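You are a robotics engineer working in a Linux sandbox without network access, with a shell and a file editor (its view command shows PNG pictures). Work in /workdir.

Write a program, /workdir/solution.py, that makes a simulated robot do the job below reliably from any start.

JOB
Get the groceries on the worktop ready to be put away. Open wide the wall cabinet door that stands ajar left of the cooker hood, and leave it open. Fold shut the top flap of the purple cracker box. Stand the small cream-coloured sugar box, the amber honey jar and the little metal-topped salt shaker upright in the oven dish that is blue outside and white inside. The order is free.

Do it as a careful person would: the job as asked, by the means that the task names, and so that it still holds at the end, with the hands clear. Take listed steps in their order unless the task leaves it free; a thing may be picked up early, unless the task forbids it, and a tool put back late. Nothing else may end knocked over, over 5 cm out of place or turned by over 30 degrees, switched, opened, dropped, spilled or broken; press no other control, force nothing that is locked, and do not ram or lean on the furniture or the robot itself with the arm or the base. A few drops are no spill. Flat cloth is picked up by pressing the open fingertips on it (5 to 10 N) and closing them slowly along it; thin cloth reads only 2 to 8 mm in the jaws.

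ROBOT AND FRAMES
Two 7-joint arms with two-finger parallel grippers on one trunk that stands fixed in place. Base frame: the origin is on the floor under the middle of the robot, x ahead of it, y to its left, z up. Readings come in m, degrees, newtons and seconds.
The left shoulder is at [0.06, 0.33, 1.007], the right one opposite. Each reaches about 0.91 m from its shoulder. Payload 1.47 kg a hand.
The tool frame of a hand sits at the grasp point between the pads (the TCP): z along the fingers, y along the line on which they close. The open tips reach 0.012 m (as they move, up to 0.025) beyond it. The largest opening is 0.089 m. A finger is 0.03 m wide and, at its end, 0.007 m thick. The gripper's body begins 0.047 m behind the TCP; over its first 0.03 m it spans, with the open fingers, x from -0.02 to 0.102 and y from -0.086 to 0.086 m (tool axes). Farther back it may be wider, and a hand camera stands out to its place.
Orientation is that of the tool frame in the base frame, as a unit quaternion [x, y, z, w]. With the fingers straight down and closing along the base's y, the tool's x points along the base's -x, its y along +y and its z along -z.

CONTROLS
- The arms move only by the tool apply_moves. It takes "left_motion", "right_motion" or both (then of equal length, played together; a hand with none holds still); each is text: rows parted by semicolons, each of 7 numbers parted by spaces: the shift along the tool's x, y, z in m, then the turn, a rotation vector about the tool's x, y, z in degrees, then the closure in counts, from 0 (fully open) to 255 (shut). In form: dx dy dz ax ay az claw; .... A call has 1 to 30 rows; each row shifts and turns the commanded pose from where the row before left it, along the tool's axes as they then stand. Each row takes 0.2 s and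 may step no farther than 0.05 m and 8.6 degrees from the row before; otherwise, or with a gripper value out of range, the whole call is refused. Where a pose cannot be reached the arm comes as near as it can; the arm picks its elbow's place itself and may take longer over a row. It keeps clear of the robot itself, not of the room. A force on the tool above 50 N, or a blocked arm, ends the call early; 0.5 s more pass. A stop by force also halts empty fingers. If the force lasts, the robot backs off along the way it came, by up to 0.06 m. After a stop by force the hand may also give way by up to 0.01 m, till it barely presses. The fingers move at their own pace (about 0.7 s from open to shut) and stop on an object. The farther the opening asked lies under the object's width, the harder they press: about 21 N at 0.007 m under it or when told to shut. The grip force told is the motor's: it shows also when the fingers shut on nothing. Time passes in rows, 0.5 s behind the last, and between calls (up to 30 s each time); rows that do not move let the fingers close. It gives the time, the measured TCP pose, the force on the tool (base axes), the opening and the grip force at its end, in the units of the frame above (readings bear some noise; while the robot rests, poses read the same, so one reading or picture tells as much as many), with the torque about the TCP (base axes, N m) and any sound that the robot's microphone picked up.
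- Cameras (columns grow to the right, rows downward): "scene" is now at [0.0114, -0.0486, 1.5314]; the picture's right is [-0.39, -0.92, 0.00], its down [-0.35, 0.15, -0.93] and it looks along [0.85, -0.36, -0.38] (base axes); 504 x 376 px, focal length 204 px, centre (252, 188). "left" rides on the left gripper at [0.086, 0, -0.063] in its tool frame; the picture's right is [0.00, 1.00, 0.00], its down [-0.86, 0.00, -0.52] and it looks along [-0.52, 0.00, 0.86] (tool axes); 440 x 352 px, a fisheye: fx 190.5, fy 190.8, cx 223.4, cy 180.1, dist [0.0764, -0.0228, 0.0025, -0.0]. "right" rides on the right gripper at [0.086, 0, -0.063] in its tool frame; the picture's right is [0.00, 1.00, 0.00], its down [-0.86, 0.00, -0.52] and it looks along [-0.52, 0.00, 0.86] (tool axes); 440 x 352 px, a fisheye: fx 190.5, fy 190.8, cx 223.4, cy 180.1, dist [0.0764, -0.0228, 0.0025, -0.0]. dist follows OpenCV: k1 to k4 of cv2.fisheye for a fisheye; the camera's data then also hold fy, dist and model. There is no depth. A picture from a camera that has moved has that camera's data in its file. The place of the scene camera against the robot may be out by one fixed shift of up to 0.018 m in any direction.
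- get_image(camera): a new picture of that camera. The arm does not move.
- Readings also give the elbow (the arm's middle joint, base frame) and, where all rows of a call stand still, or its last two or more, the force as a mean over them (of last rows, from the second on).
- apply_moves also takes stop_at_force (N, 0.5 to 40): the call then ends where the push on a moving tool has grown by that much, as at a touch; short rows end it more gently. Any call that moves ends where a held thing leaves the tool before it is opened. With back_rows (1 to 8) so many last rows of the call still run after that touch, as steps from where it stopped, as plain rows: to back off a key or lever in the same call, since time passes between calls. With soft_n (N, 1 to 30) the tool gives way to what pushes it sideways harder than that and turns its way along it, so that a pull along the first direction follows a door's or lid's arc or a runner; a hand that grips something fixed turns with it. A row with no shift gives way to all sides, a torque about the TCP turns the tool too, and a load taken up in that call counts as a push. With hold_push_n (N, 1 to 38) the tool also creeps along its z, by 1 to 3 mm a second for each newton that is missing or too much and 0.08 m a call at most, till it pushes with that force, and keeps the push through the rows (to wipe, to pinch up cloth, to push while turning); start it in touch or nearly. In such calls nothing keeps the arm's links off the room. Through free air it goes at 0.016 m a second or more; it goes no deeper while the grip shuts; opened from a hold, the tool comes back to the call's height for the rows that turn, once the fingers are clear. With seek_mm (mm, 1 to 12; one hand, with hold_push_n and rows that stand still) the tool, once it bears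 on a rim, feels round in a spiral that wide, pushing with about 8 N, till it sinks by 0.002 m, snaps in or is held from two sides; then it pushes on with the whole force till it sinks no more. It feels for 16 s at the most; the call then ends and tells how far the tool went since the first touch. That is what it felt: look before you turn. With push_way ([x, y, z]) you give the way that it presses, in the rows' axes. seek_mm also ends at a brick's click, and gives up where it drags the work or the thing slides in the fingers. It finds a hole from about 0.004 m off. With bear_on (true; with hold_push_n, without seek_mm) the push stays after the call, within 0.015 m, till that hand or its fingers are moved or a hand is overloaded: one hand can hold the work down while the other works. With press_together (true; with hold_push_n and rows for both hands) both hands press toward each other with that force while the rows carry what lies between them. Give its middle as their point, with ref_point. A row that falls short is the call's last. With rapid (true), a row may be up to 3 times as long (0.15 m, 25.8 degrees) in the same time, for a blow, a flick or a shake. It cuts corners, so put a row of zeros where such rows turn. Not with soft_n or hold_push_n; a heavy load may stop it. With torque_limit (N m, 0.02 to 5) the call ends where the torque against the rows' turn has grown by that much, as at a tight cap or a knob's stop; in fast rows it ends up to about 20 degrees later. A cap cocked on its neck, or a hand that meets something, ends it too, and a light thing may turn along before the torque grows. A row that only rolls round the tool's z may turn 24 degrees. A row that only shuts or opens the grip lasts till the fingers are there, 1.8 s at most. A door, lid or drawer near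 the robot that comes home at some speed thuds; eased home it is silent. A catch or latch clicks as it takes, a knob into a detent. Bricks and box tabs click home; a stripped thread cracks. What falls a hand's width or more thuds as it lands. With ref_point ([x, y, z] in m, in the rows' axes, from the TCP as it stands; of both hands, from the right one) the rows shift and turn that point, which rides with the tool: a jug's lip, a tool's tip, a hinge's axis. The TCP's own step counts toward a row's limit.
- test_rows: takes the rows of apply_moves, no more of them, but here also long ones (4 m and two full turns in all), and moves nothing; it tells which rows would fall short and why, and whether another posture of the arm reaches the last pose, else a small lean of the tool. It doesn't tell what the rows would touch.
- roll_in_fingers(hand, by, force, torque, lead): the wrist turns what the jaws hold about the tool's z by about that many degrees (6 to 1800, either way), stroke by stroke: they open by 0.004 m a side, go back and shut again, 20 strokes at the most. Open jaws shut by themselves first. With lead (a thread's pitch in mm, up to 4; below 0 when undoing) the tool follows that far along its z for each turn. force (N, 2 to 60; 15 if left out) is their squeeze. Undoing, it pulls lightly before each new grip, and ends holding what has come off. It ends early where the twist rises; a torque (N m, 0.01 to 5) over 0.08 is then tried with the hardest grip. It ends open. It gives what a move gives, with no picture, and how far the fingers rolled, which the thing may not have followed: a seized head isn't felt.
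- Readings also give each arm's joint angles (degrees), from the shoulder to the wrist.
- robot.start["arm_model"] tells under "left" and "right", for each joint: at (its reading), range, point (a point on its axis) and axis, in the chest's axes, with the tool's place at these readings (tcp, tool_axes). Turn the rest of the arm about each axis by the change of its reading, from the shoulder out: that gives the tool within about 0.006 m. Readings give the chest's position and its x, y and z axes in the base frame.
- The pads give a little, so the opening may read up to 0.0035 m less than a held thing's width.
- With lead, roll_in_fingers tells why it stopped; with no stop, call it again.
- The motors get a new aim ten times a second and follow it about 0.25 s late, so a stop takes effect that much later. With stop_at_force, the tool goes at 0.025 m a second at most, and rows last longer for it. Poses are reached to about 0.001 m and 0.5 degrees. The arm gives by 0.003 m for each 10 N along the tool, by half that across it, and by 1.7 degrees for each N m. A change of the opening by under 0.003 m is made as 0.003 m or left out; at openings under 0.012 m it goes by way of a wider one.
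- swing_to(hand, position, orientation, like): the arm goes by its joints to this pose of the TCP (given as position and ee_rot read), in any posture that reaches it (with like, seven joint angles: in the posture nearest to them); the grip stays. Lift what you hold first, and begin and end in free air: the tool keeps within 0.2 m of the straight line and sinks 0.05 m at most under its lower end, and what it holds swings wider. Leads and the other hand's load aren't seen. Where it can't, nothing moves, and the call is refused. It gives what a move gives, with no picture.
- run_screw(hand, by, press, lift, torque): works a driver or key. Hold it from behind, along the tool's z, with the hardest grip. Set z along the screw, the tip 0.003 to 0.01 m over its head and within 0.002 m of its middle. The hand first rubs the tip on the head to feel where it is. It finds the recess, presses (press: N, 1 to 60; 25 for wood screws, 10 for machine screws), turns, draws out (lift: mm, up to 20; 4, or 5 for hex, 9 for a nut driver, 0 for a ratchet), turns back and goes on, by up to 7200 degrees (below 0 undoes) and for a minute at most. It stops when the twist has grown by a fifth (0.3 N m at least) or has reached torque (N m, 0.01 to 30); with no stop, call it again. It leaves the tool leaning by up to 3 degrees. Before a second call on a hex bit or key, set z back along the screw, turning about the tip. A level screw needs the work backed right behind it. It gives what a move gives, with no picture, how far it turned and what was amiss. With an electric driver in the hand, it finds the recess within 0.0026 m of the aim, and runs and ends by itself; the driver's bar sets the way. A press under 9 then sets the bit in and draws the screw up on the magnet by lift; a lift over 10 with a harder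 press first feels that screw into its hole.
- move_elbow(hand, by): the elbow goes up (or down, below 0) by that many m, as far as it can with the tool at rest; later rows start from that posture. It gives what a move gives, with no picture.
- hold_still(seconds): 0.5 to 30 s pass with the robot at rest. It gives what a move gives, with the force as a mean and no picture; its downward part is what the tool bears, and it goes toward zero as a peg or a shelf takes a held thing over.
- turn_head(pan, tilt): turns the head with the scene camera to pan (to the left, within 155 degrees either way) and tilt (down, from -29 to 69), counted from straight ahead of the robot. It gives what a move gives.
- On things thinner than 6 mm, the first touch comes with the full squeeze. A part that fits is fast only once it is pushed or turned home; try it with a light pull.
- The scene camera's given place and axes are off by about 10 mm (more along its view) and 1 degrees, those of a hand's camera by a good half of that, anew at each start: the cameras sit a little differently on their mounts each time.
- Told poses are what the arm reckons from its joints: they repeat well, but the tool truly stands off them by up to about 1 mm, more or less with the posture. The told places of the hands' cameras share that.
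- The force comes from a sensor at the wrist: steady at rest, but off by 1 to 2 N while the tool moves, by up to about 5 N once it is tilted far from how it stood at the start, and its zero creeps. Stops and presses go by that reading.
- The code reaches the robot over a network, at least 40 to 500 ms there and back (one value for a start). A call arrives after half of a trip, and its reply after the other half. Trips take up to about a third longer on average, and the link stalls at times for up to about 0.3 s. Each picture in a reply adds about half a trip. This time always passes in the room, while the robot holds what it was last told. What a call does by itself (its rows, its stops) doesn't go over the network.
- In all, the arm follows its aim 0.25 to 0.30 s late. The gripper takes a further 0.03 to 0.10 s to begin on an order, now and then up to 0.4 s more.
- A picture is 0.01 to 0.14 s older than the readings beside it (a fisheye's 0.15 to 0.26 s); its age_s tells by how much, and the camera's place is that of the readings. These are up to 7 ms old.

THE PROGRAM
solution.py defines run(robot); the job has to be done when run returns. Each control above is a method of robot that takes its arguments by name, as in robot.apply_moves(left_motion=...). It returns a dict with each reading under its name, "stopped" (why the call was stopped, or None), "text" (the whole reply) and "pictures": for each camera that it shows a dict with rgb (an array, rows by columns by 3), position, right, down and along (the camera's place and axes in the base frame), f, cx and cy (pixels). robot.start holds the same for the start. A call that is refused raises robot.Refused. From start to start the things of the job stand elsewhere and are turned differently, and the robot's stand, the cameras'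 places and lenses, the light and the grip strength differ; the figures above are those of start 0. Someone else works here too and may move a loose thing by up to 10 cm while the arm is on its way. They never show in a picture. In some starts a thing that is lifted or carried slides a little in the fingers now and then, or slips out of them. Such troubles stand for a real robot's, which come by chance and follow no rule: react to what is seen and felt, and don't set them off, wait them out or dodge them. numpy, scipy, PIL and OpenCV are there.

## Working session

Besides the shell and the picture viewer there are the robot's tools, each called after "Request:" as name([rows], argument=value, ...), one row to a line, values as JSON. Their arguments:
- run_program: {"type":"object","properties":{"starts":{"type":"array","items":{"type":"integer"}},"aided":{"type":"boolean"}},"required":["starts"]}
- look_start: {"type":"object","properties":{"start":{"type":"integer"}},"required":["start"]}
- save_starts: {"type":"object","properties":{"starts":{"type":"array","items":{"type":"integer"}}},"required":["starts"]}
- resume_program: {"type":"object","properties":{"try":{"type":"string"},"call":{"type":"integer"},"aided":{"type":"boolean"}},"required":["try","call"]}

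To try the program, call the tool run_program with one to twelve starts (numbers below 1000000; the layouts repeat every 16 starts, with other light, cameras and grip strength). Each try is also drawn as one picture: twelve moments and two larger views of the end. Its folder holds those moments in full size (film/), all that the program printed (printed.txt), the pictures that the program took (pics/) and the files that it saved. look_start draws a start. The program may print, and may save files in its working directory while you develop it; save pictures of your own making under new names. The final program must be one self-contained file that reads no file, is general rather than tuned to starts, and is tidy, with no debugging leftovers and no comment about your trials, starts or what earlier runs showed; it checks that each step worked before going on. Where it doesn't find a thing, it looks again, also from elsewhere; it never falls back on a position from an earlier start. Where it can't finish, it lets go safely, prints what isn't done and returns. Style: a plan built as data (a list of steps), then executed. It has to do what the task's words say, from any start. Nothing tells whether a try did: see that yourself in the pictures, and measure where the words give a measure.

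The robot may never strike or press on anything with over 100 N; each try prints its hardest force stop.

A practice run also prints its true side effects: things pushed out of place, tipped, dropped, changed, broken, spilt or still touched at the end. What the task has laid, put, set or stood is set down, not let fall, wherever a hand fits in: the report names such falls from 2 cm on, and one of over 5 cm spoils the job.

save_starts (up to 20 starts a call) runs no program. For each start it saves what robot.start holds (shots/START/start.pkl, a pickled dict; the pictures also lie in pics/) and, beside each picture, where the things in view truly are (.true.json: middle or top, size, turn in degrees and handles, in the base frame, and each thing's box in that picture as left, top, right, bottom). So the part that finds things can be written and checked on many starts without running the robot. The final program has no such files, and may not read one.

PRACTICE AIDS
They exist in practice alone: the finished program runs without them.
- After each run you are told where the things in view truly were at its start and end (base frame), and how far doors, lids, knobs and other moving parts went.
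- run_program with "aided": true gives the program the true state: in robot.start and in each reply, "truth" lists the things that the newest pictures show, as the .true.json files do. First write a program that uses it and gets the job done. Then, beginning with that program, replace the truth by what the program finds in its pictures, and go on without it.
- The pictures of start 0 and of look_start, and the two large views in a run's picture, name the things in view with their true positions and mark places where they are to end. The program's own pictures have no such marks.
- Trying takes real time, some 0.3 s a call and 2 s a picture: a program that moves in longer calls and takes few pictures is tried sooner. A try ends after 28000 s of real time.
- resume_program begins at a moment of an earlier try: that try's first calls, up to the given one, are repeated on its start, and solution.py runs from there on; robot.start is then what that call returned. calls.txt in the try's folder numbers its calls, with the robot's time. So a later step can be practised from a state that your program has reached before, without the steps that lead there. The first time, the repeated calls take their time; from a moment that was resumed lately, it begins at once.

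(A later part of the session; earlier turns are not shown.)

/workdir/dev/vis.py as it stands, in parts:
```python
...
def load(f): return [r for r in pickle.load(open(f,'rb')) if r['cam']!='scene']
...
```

View /workdir/dev/ends025.png

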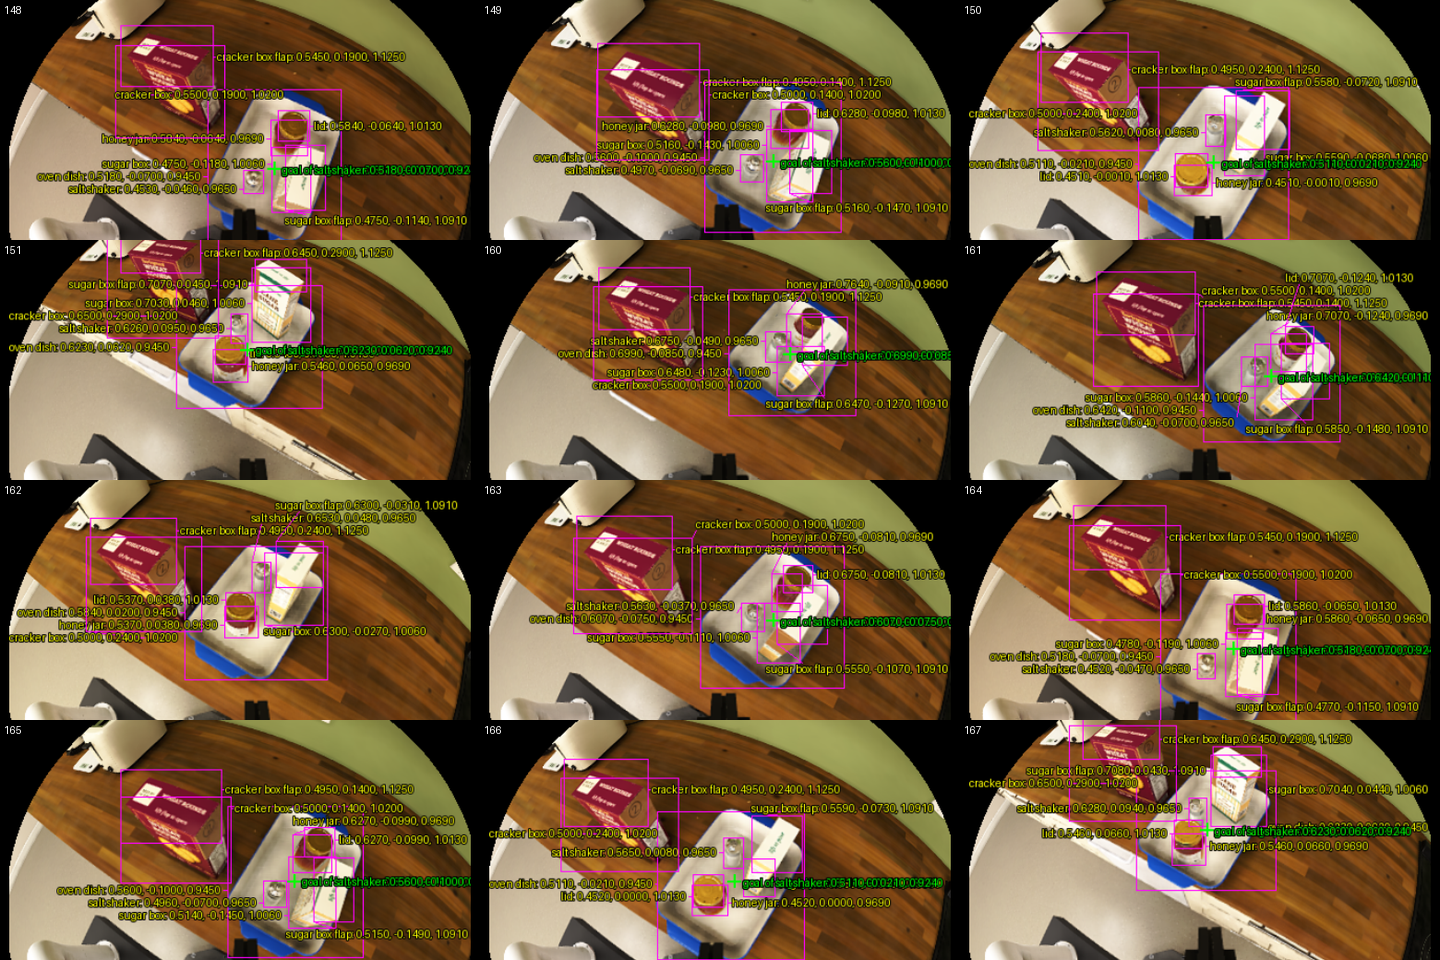

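View /workdir/runs/025_start160/film.png

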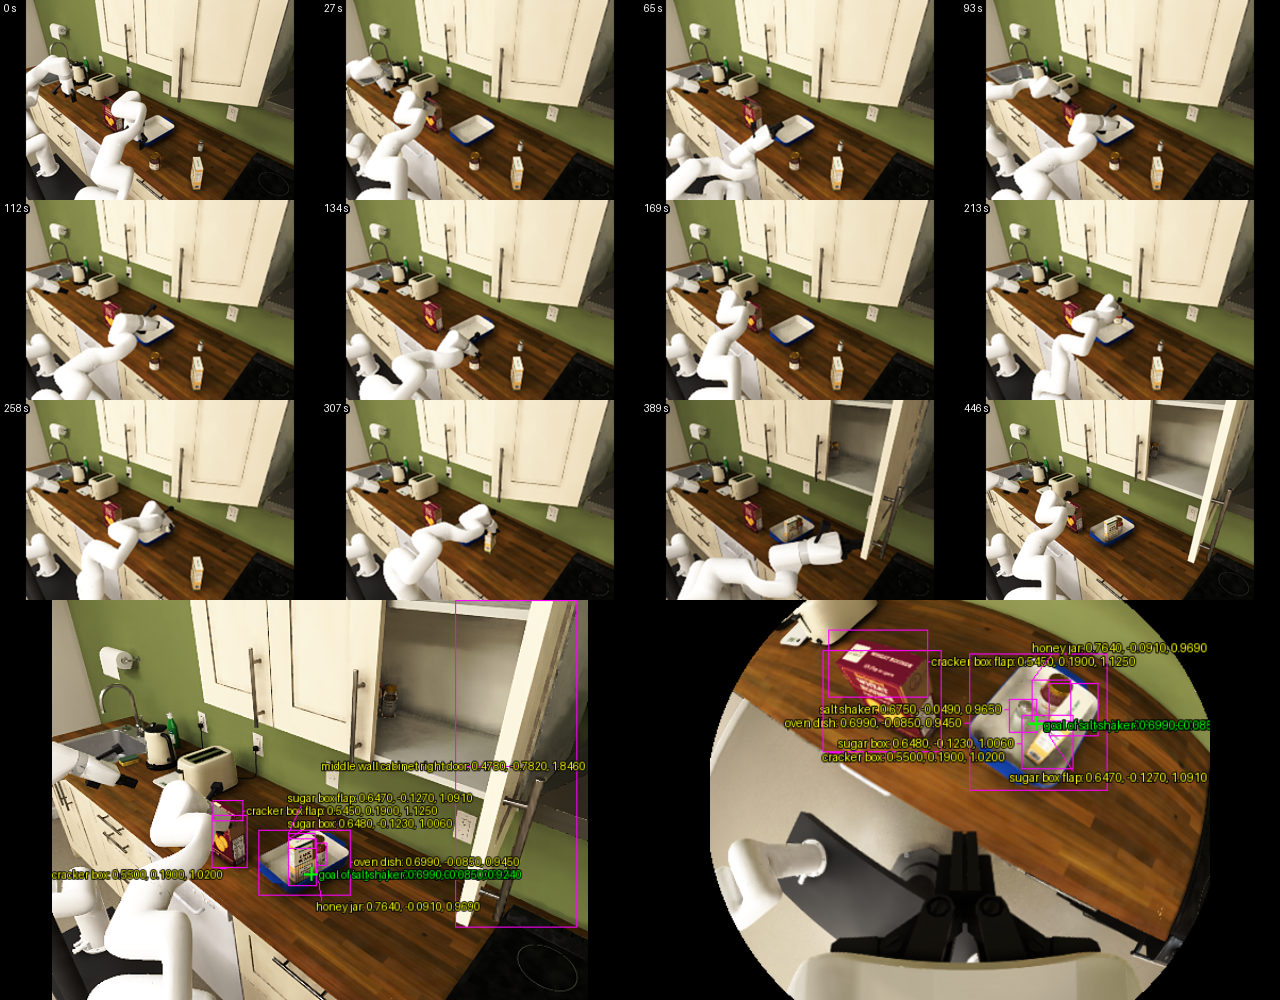

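View /workdir/runs/024_start140/film.png

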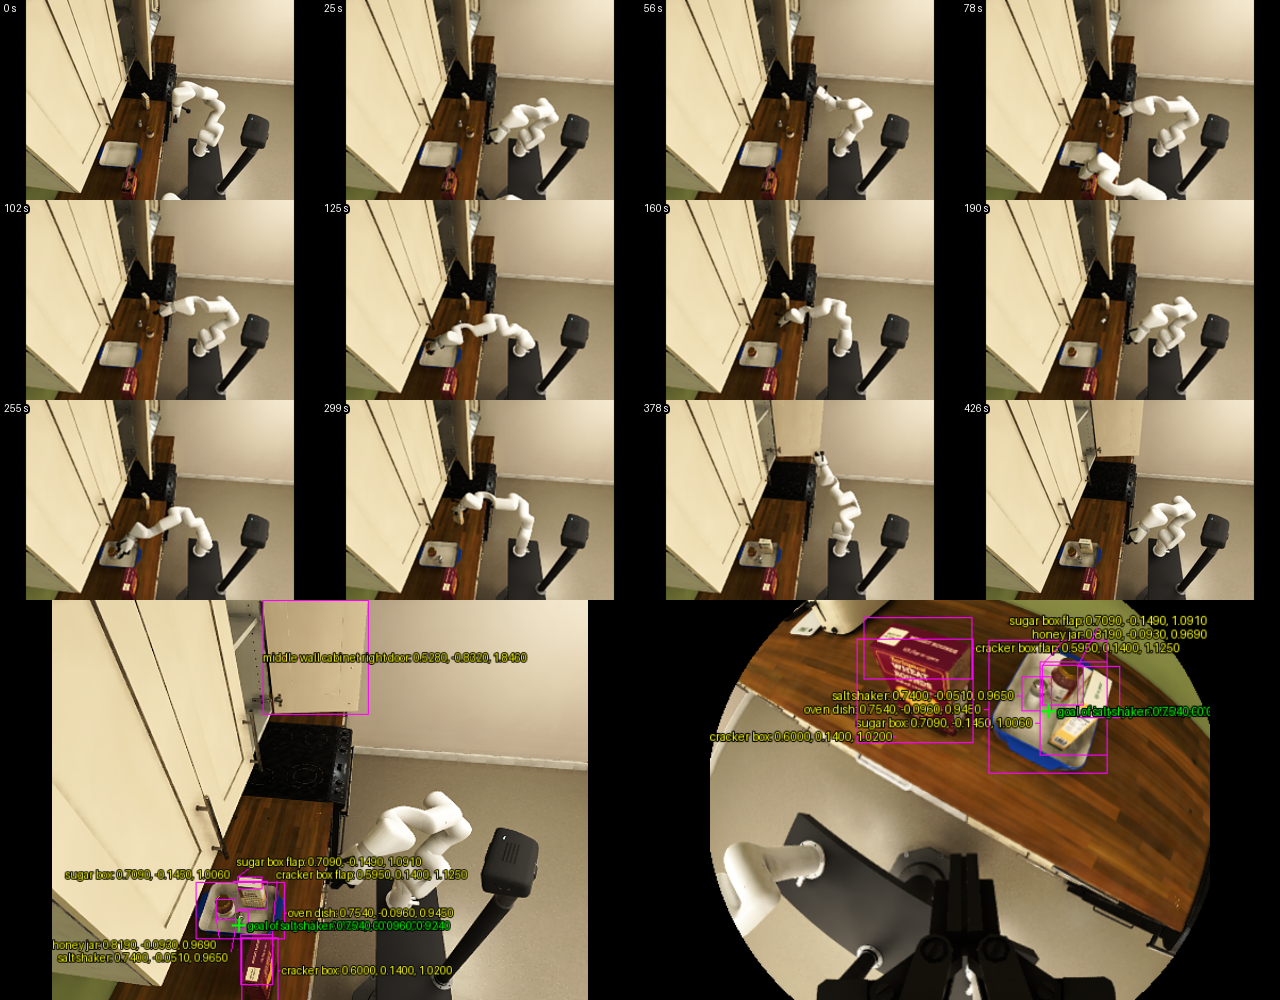

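```bash
cd /workdir; for s in 136 139 143 145 144; do echo -n "$s: "; ls runs/024_start$s/pics | grep png | sed 's/^[0-9]*_//; s/.png//' | cut -c1 | tr -d '\n'; echo; awk '{printf "%s", substr($4,1,1)}' runs/024_start$s/calls.txt; echo; done; ls runs/024_start140/film; ls runs/024_start140/pics | head -8; python3 - <<'E'
import json,glob,numpy as np
for s in (136,139,143,145,144,140):
    out=[]
    for f in sorted(glob.glob(f'/workdir/runs/024_start{s}/pics/*right.json')):
        d=json.load(open(f)); out.append(f.split('/')[-1][:3]+':'+','.join(f'{v:.2f}' for v in d['position']))
    print(s,' '.join(out[8:]))
E
```

```text
136: lrsrrrrlllrrlllllrrrrrrrrrrrlllrrrrrrrrrrrrrrrrrrrlll
aaaahgahgahgahgaahgahgahgaaahgahgamaamahgahgaaaaahgahgahgaaahgahgaaaaahgaaaaahgahgaaahgaahgahgahgahgahgahgahgahgaahgahgaaaaaahgaaaaahgammmhgaaahgahgaaaaaahgaaaaahgaaaaammhgaaahgahgamaaaaaaaaaamaahgahgammaahgahgahgahgahgahgahgahg
139: lrsrrrrlllrrlllllrrrrrrrrrrrlllrrrrrrrrrrrrrrrrrrrlll
aaaahgahgahgahgaahgahgahgaaahgahgaaamahgahgaaaaahgahgahgaaahgahgaaaaaahgaaaaahgahgaaahgaahgahgahgahgahgahgahgahgaahgahgaaaaahgaaaaahgahgaaahgahgaaaaaahgaaaaahgaaaaahgaaahgahgaaaaaaaaaaaaahgahgaaahgahgahgahgahgahgahgahg
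143: lrsrrrrlllrrlllllrrrrrrlllrrrrrrrrrrrrrrrrrrrrrrrrlll
aaaahgahgahgahgaahgahgahgaaahgahgaaaahgahgaaaaahgahgahgaaahgaahgahgahgahgahgahgahgahgaahgahgaaaaahgaaaaahgammhgaaahgahgaaaaaahgaaaaahgahgaaahgahgaaaaahgaaaaahgaaaaahgaaahgahgaaaaaaaaaaaaahgahgaaahgahgahgahgahgahgahgahg
145: lrsrrrrlllrrlllllrrrrrrrrrrrlllrrrrrrrrrrrrrrrrrrrlll
aaaahgahgahgahgaahgahgahgaaahgahgaaaahgahgaaaaahgahgahgaaahgahgaaaaahgaaaaahgahgaaahgaahgahgahgahgahgahgahgahgaahgahgaaaaaahgaaaaahgahgaaahgahgaaaaaahgaaaahgaaaaahgaaahgahgaaaaaaaaaaaaaahgahgaaahgahgahgahgahgahgahgahg
144: lrsrrrrlllrrlllllrrrrrrrrrrrrrrrrrrrrrrrrlll
aaaahgahgahgahgaahgahgahgaaahgahgaaaahgahgaaaaahgahgahgaaahgahgaaaaahgaaaaahgahgaaahgahgaaaaaahgaaaaahgahgaaahgahgaaaaaahgaaaaahgaaaaahgaaahgahgaaaaaaaaaaaaahgahgaaahgahgahgahgahgahgahgahg
00_0s.png
01_25s.png
02_56s.png
03_78s.png
04_102s.png
05_125s.png
06_160s.png
07_190s.png
08_255s.png
09_299s.png
10_378s.png
11_426s.png
000_left.json
000_left.png
000_right.json
000_right.png
000_scene.json
000_scene.png
007_right.json
007_right.png
136 081:0.59,-0.28,1.12 090:0.75,0.02,1.16 098:0.71,-0.01,1.16 102:0.47,-0.33,1.37 108:0.84,-0.29,1.14 113:0.37,-0.33,1.36 116:0.36,-0.58,1.37 119:0.52,-0.46,1.35 123:0.55,-0.17,1.36 126:0.38,-0.07,1.37 141:0.84,-0.29,1.14 144:0.87,-0.29,1.10 154:0.64,0.05,1.15 162:0.60,0.02,1.15 168:0.47,-0.33,1.37 174:0.66,-0.55,1.23 177:0.69,-0.55,1.20 186:0.63,-0.04,1.24 194:0.57,-0.04,1.24 204:0.47,-0.33,1.37 209:0.29,-0.24,1.36 212:0.29,-0.46,1.36 232:0.29,-0.24,1.36 235:0.29,-0.46,1.36 243:0.37,-0.33,1.36 246:0.36,-0.58,1.36 249:0.52,-0.46,1.35 252:0.55,-0.17,1.36 256:0.38,-0.07,1.37
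139 079:0.42,-0.22,1.11 089:0.82,0.06,1.16 098:0.76,0.03,1.14 102:0.47,-0.33,1.37 108:0.75,-0.32,1.14 112:0.37,-0.33,1.36 116:0.36,-0.58,1.37 119:0.52,-0.46,1.35 122:0.55,-0.17,1.36 126:0.38,-0.07,1.37 141:0.75,-0.32,1.14 144:0.77,-0.34,1.10 153:0.77,0.03,1.15 161:0.72,0.01,1.15 164:0.47,-0.33,1.37 170:0.66,-0.40,1.23 173:0.68,-0.42,1.20 182:0.74,0.08,1.24 190:0.69,0.05,1.24 198:0.47,-0.33,1.37 203:0.26,-0.18,1.36 206:0.25,-0.41,1.36 224:0.26,-0.18,1.36 227:0.26,-0.40,1.36 232:0.37,-0.33,1.36 235:0.36,-0.58,1.37 238:0.52,-0.47,1.35 242:0.55,-0.17,1.36 245:0.38,-0.07,1.37
143 081:0.37,-0.33,1.36 084:0.36,-0.58,1.37 088:0.52,-0.46,1.35 091:0.55,-0.17,1.36 095:0.38,-0.07,1.37 110:0.53,-0.29,1.16 114:0.54,-0.27,1.12 122:0.76,-0.05,1.16 130:0.71,-0.06,1.16 136:0.47,-0.33,1.37 141:0.69,-0.49,1.14 145:0.72,-0.49,1.10 154:0.64,-0.02,1.15 162:0.60,-0.06,1.15 166:0.47,-0.33,1.37 171:0.66,-0.31,1.23 174:0.69,-0.32,1.20 183:0.64,-0.12,1.24 190:0.58,-0.12,1.24 198:0.47,-0.33,1.37 204:0.26,-0.29,1.36 207:0.25,-0.51,1.36 225:0.26,-0.29,1.36 228:0.25,-0.51,1.36 233:0.37,-0.33,1.37 236:0.36,-0.58,1.37 240:0.52,-0.46,1.34 243:0.55,-0.17,1.36 246:0.38,-0.07,1.37
145 078:0.55,-0.33,1.12 087:0.74,-0.11,1.16 095:0.69,-0.13,1.16 099:0.47,-0.33,1.37 105:0.69,-0.44,1.14 109:0.37,-0.33,1.36 113:0.36,-0.58,1.36 116:0.52,-0.46,1.35 120:0.55,-0.17,1.36 123:0.38,-0.07,1.37 138:0.70,-0.44,1.14 141:0.71,-0.46,1.10 151:0.63,-0.05,1.15 159:0.59,-0.08,1.15 162:0.47,-0.33,1.37 168:0.49,-0.51,1.23 171:0.51,-0.50,1.19 180:0.62,-0.15,1.23 187:0.57,-0.14,1.25 194:0.47,-0.33,1.37 200:0.26,-0.34,1.36 203:0.25,-0.56,1.36 222:0.26,-0.34,1.36 225:0.25,-0.56,1.36 230:0.37,-0.33,1.36 234:0.36,-0.58,1.37 237:0.52,-0.46,1.35 240:0.55,-0.17,1.36 243:0.38,-0.07,1.37
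144 080:0.48,-0.32,1.12 089:0.79,-0.08,1.16 097:0.74,-0.10,1.16 101:0.47,-0.33,1.37 107:0.78,-0.44,1.14 110:0.80,-0.45,1.11 120:0.70,-0.04,1.15 128:0.65,-0.06,1.15 131:0.47,-0.33,1.36 137:0.54,-0.59,1.23 141:0.55,-0.57,1.19 150:0.68,-0.13,1.23 158:0.63,-0.12,1.24 166:0.47,-0.33,1.37 171:0.26,-0.28,1.36 175:0.25,-0.51,1.36 193:0.26,-0.28,1.36 196:0.25,-0.51,1.36 202:0.37,-0.33,1.36 205:0.36,-0.58,1.37 208:0.52,-0.46,1.35 211:0.55,-0.17,1.36 215:0.38,-0.07,1.37
140 084:0.53,-0.34,1.12 093:0.83,-0.10,1.17 101:0.77,-0.10,1.16 107:0.47,-0.33,1.37 113:0.64,-0.43,1.14 116:0.66,-0.43,1.10 130:0.37,-0.33,1.36 133:0.36,-0.58,1.37 137:0.52,-0.46,1.35 140:0.55,-0.17,1.36 143:0.38,-0.07,1.37 159:0.53,-0.47,1.17 162:0.63,-0.49,1.17 166:0.56,-0.64,1.02 169:0.57,-0.62,0.98 179:0.73,-0.06,1.15 187:0.69,-0.12,1.12 192:0.47,-0.33,1.37 198:0.64,-0.68,1.23 201:0.65,-0.70,1.19 210:0.74,-0.15,1.24 216:0.70,-0.14,1.26 224:0.47,-0.33,1.37 230:0.29,-0.34,1.36 233:0.28,-0.56,1.36 250:0.29,-0.34,1.36 253:0.28,-0.56,1.36 259:0.37,-0.33,1.36 262:0.36,-0.58,1.37 265:0.52,-0.46,1.35 268:0.55,-0.17,1.36 271:0.38,-0.07,1.37
```

View /workdir/runs/024_start140/pics/162_right.png

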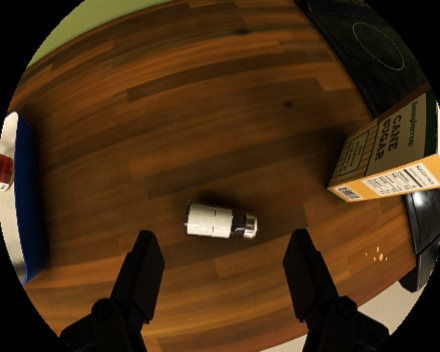

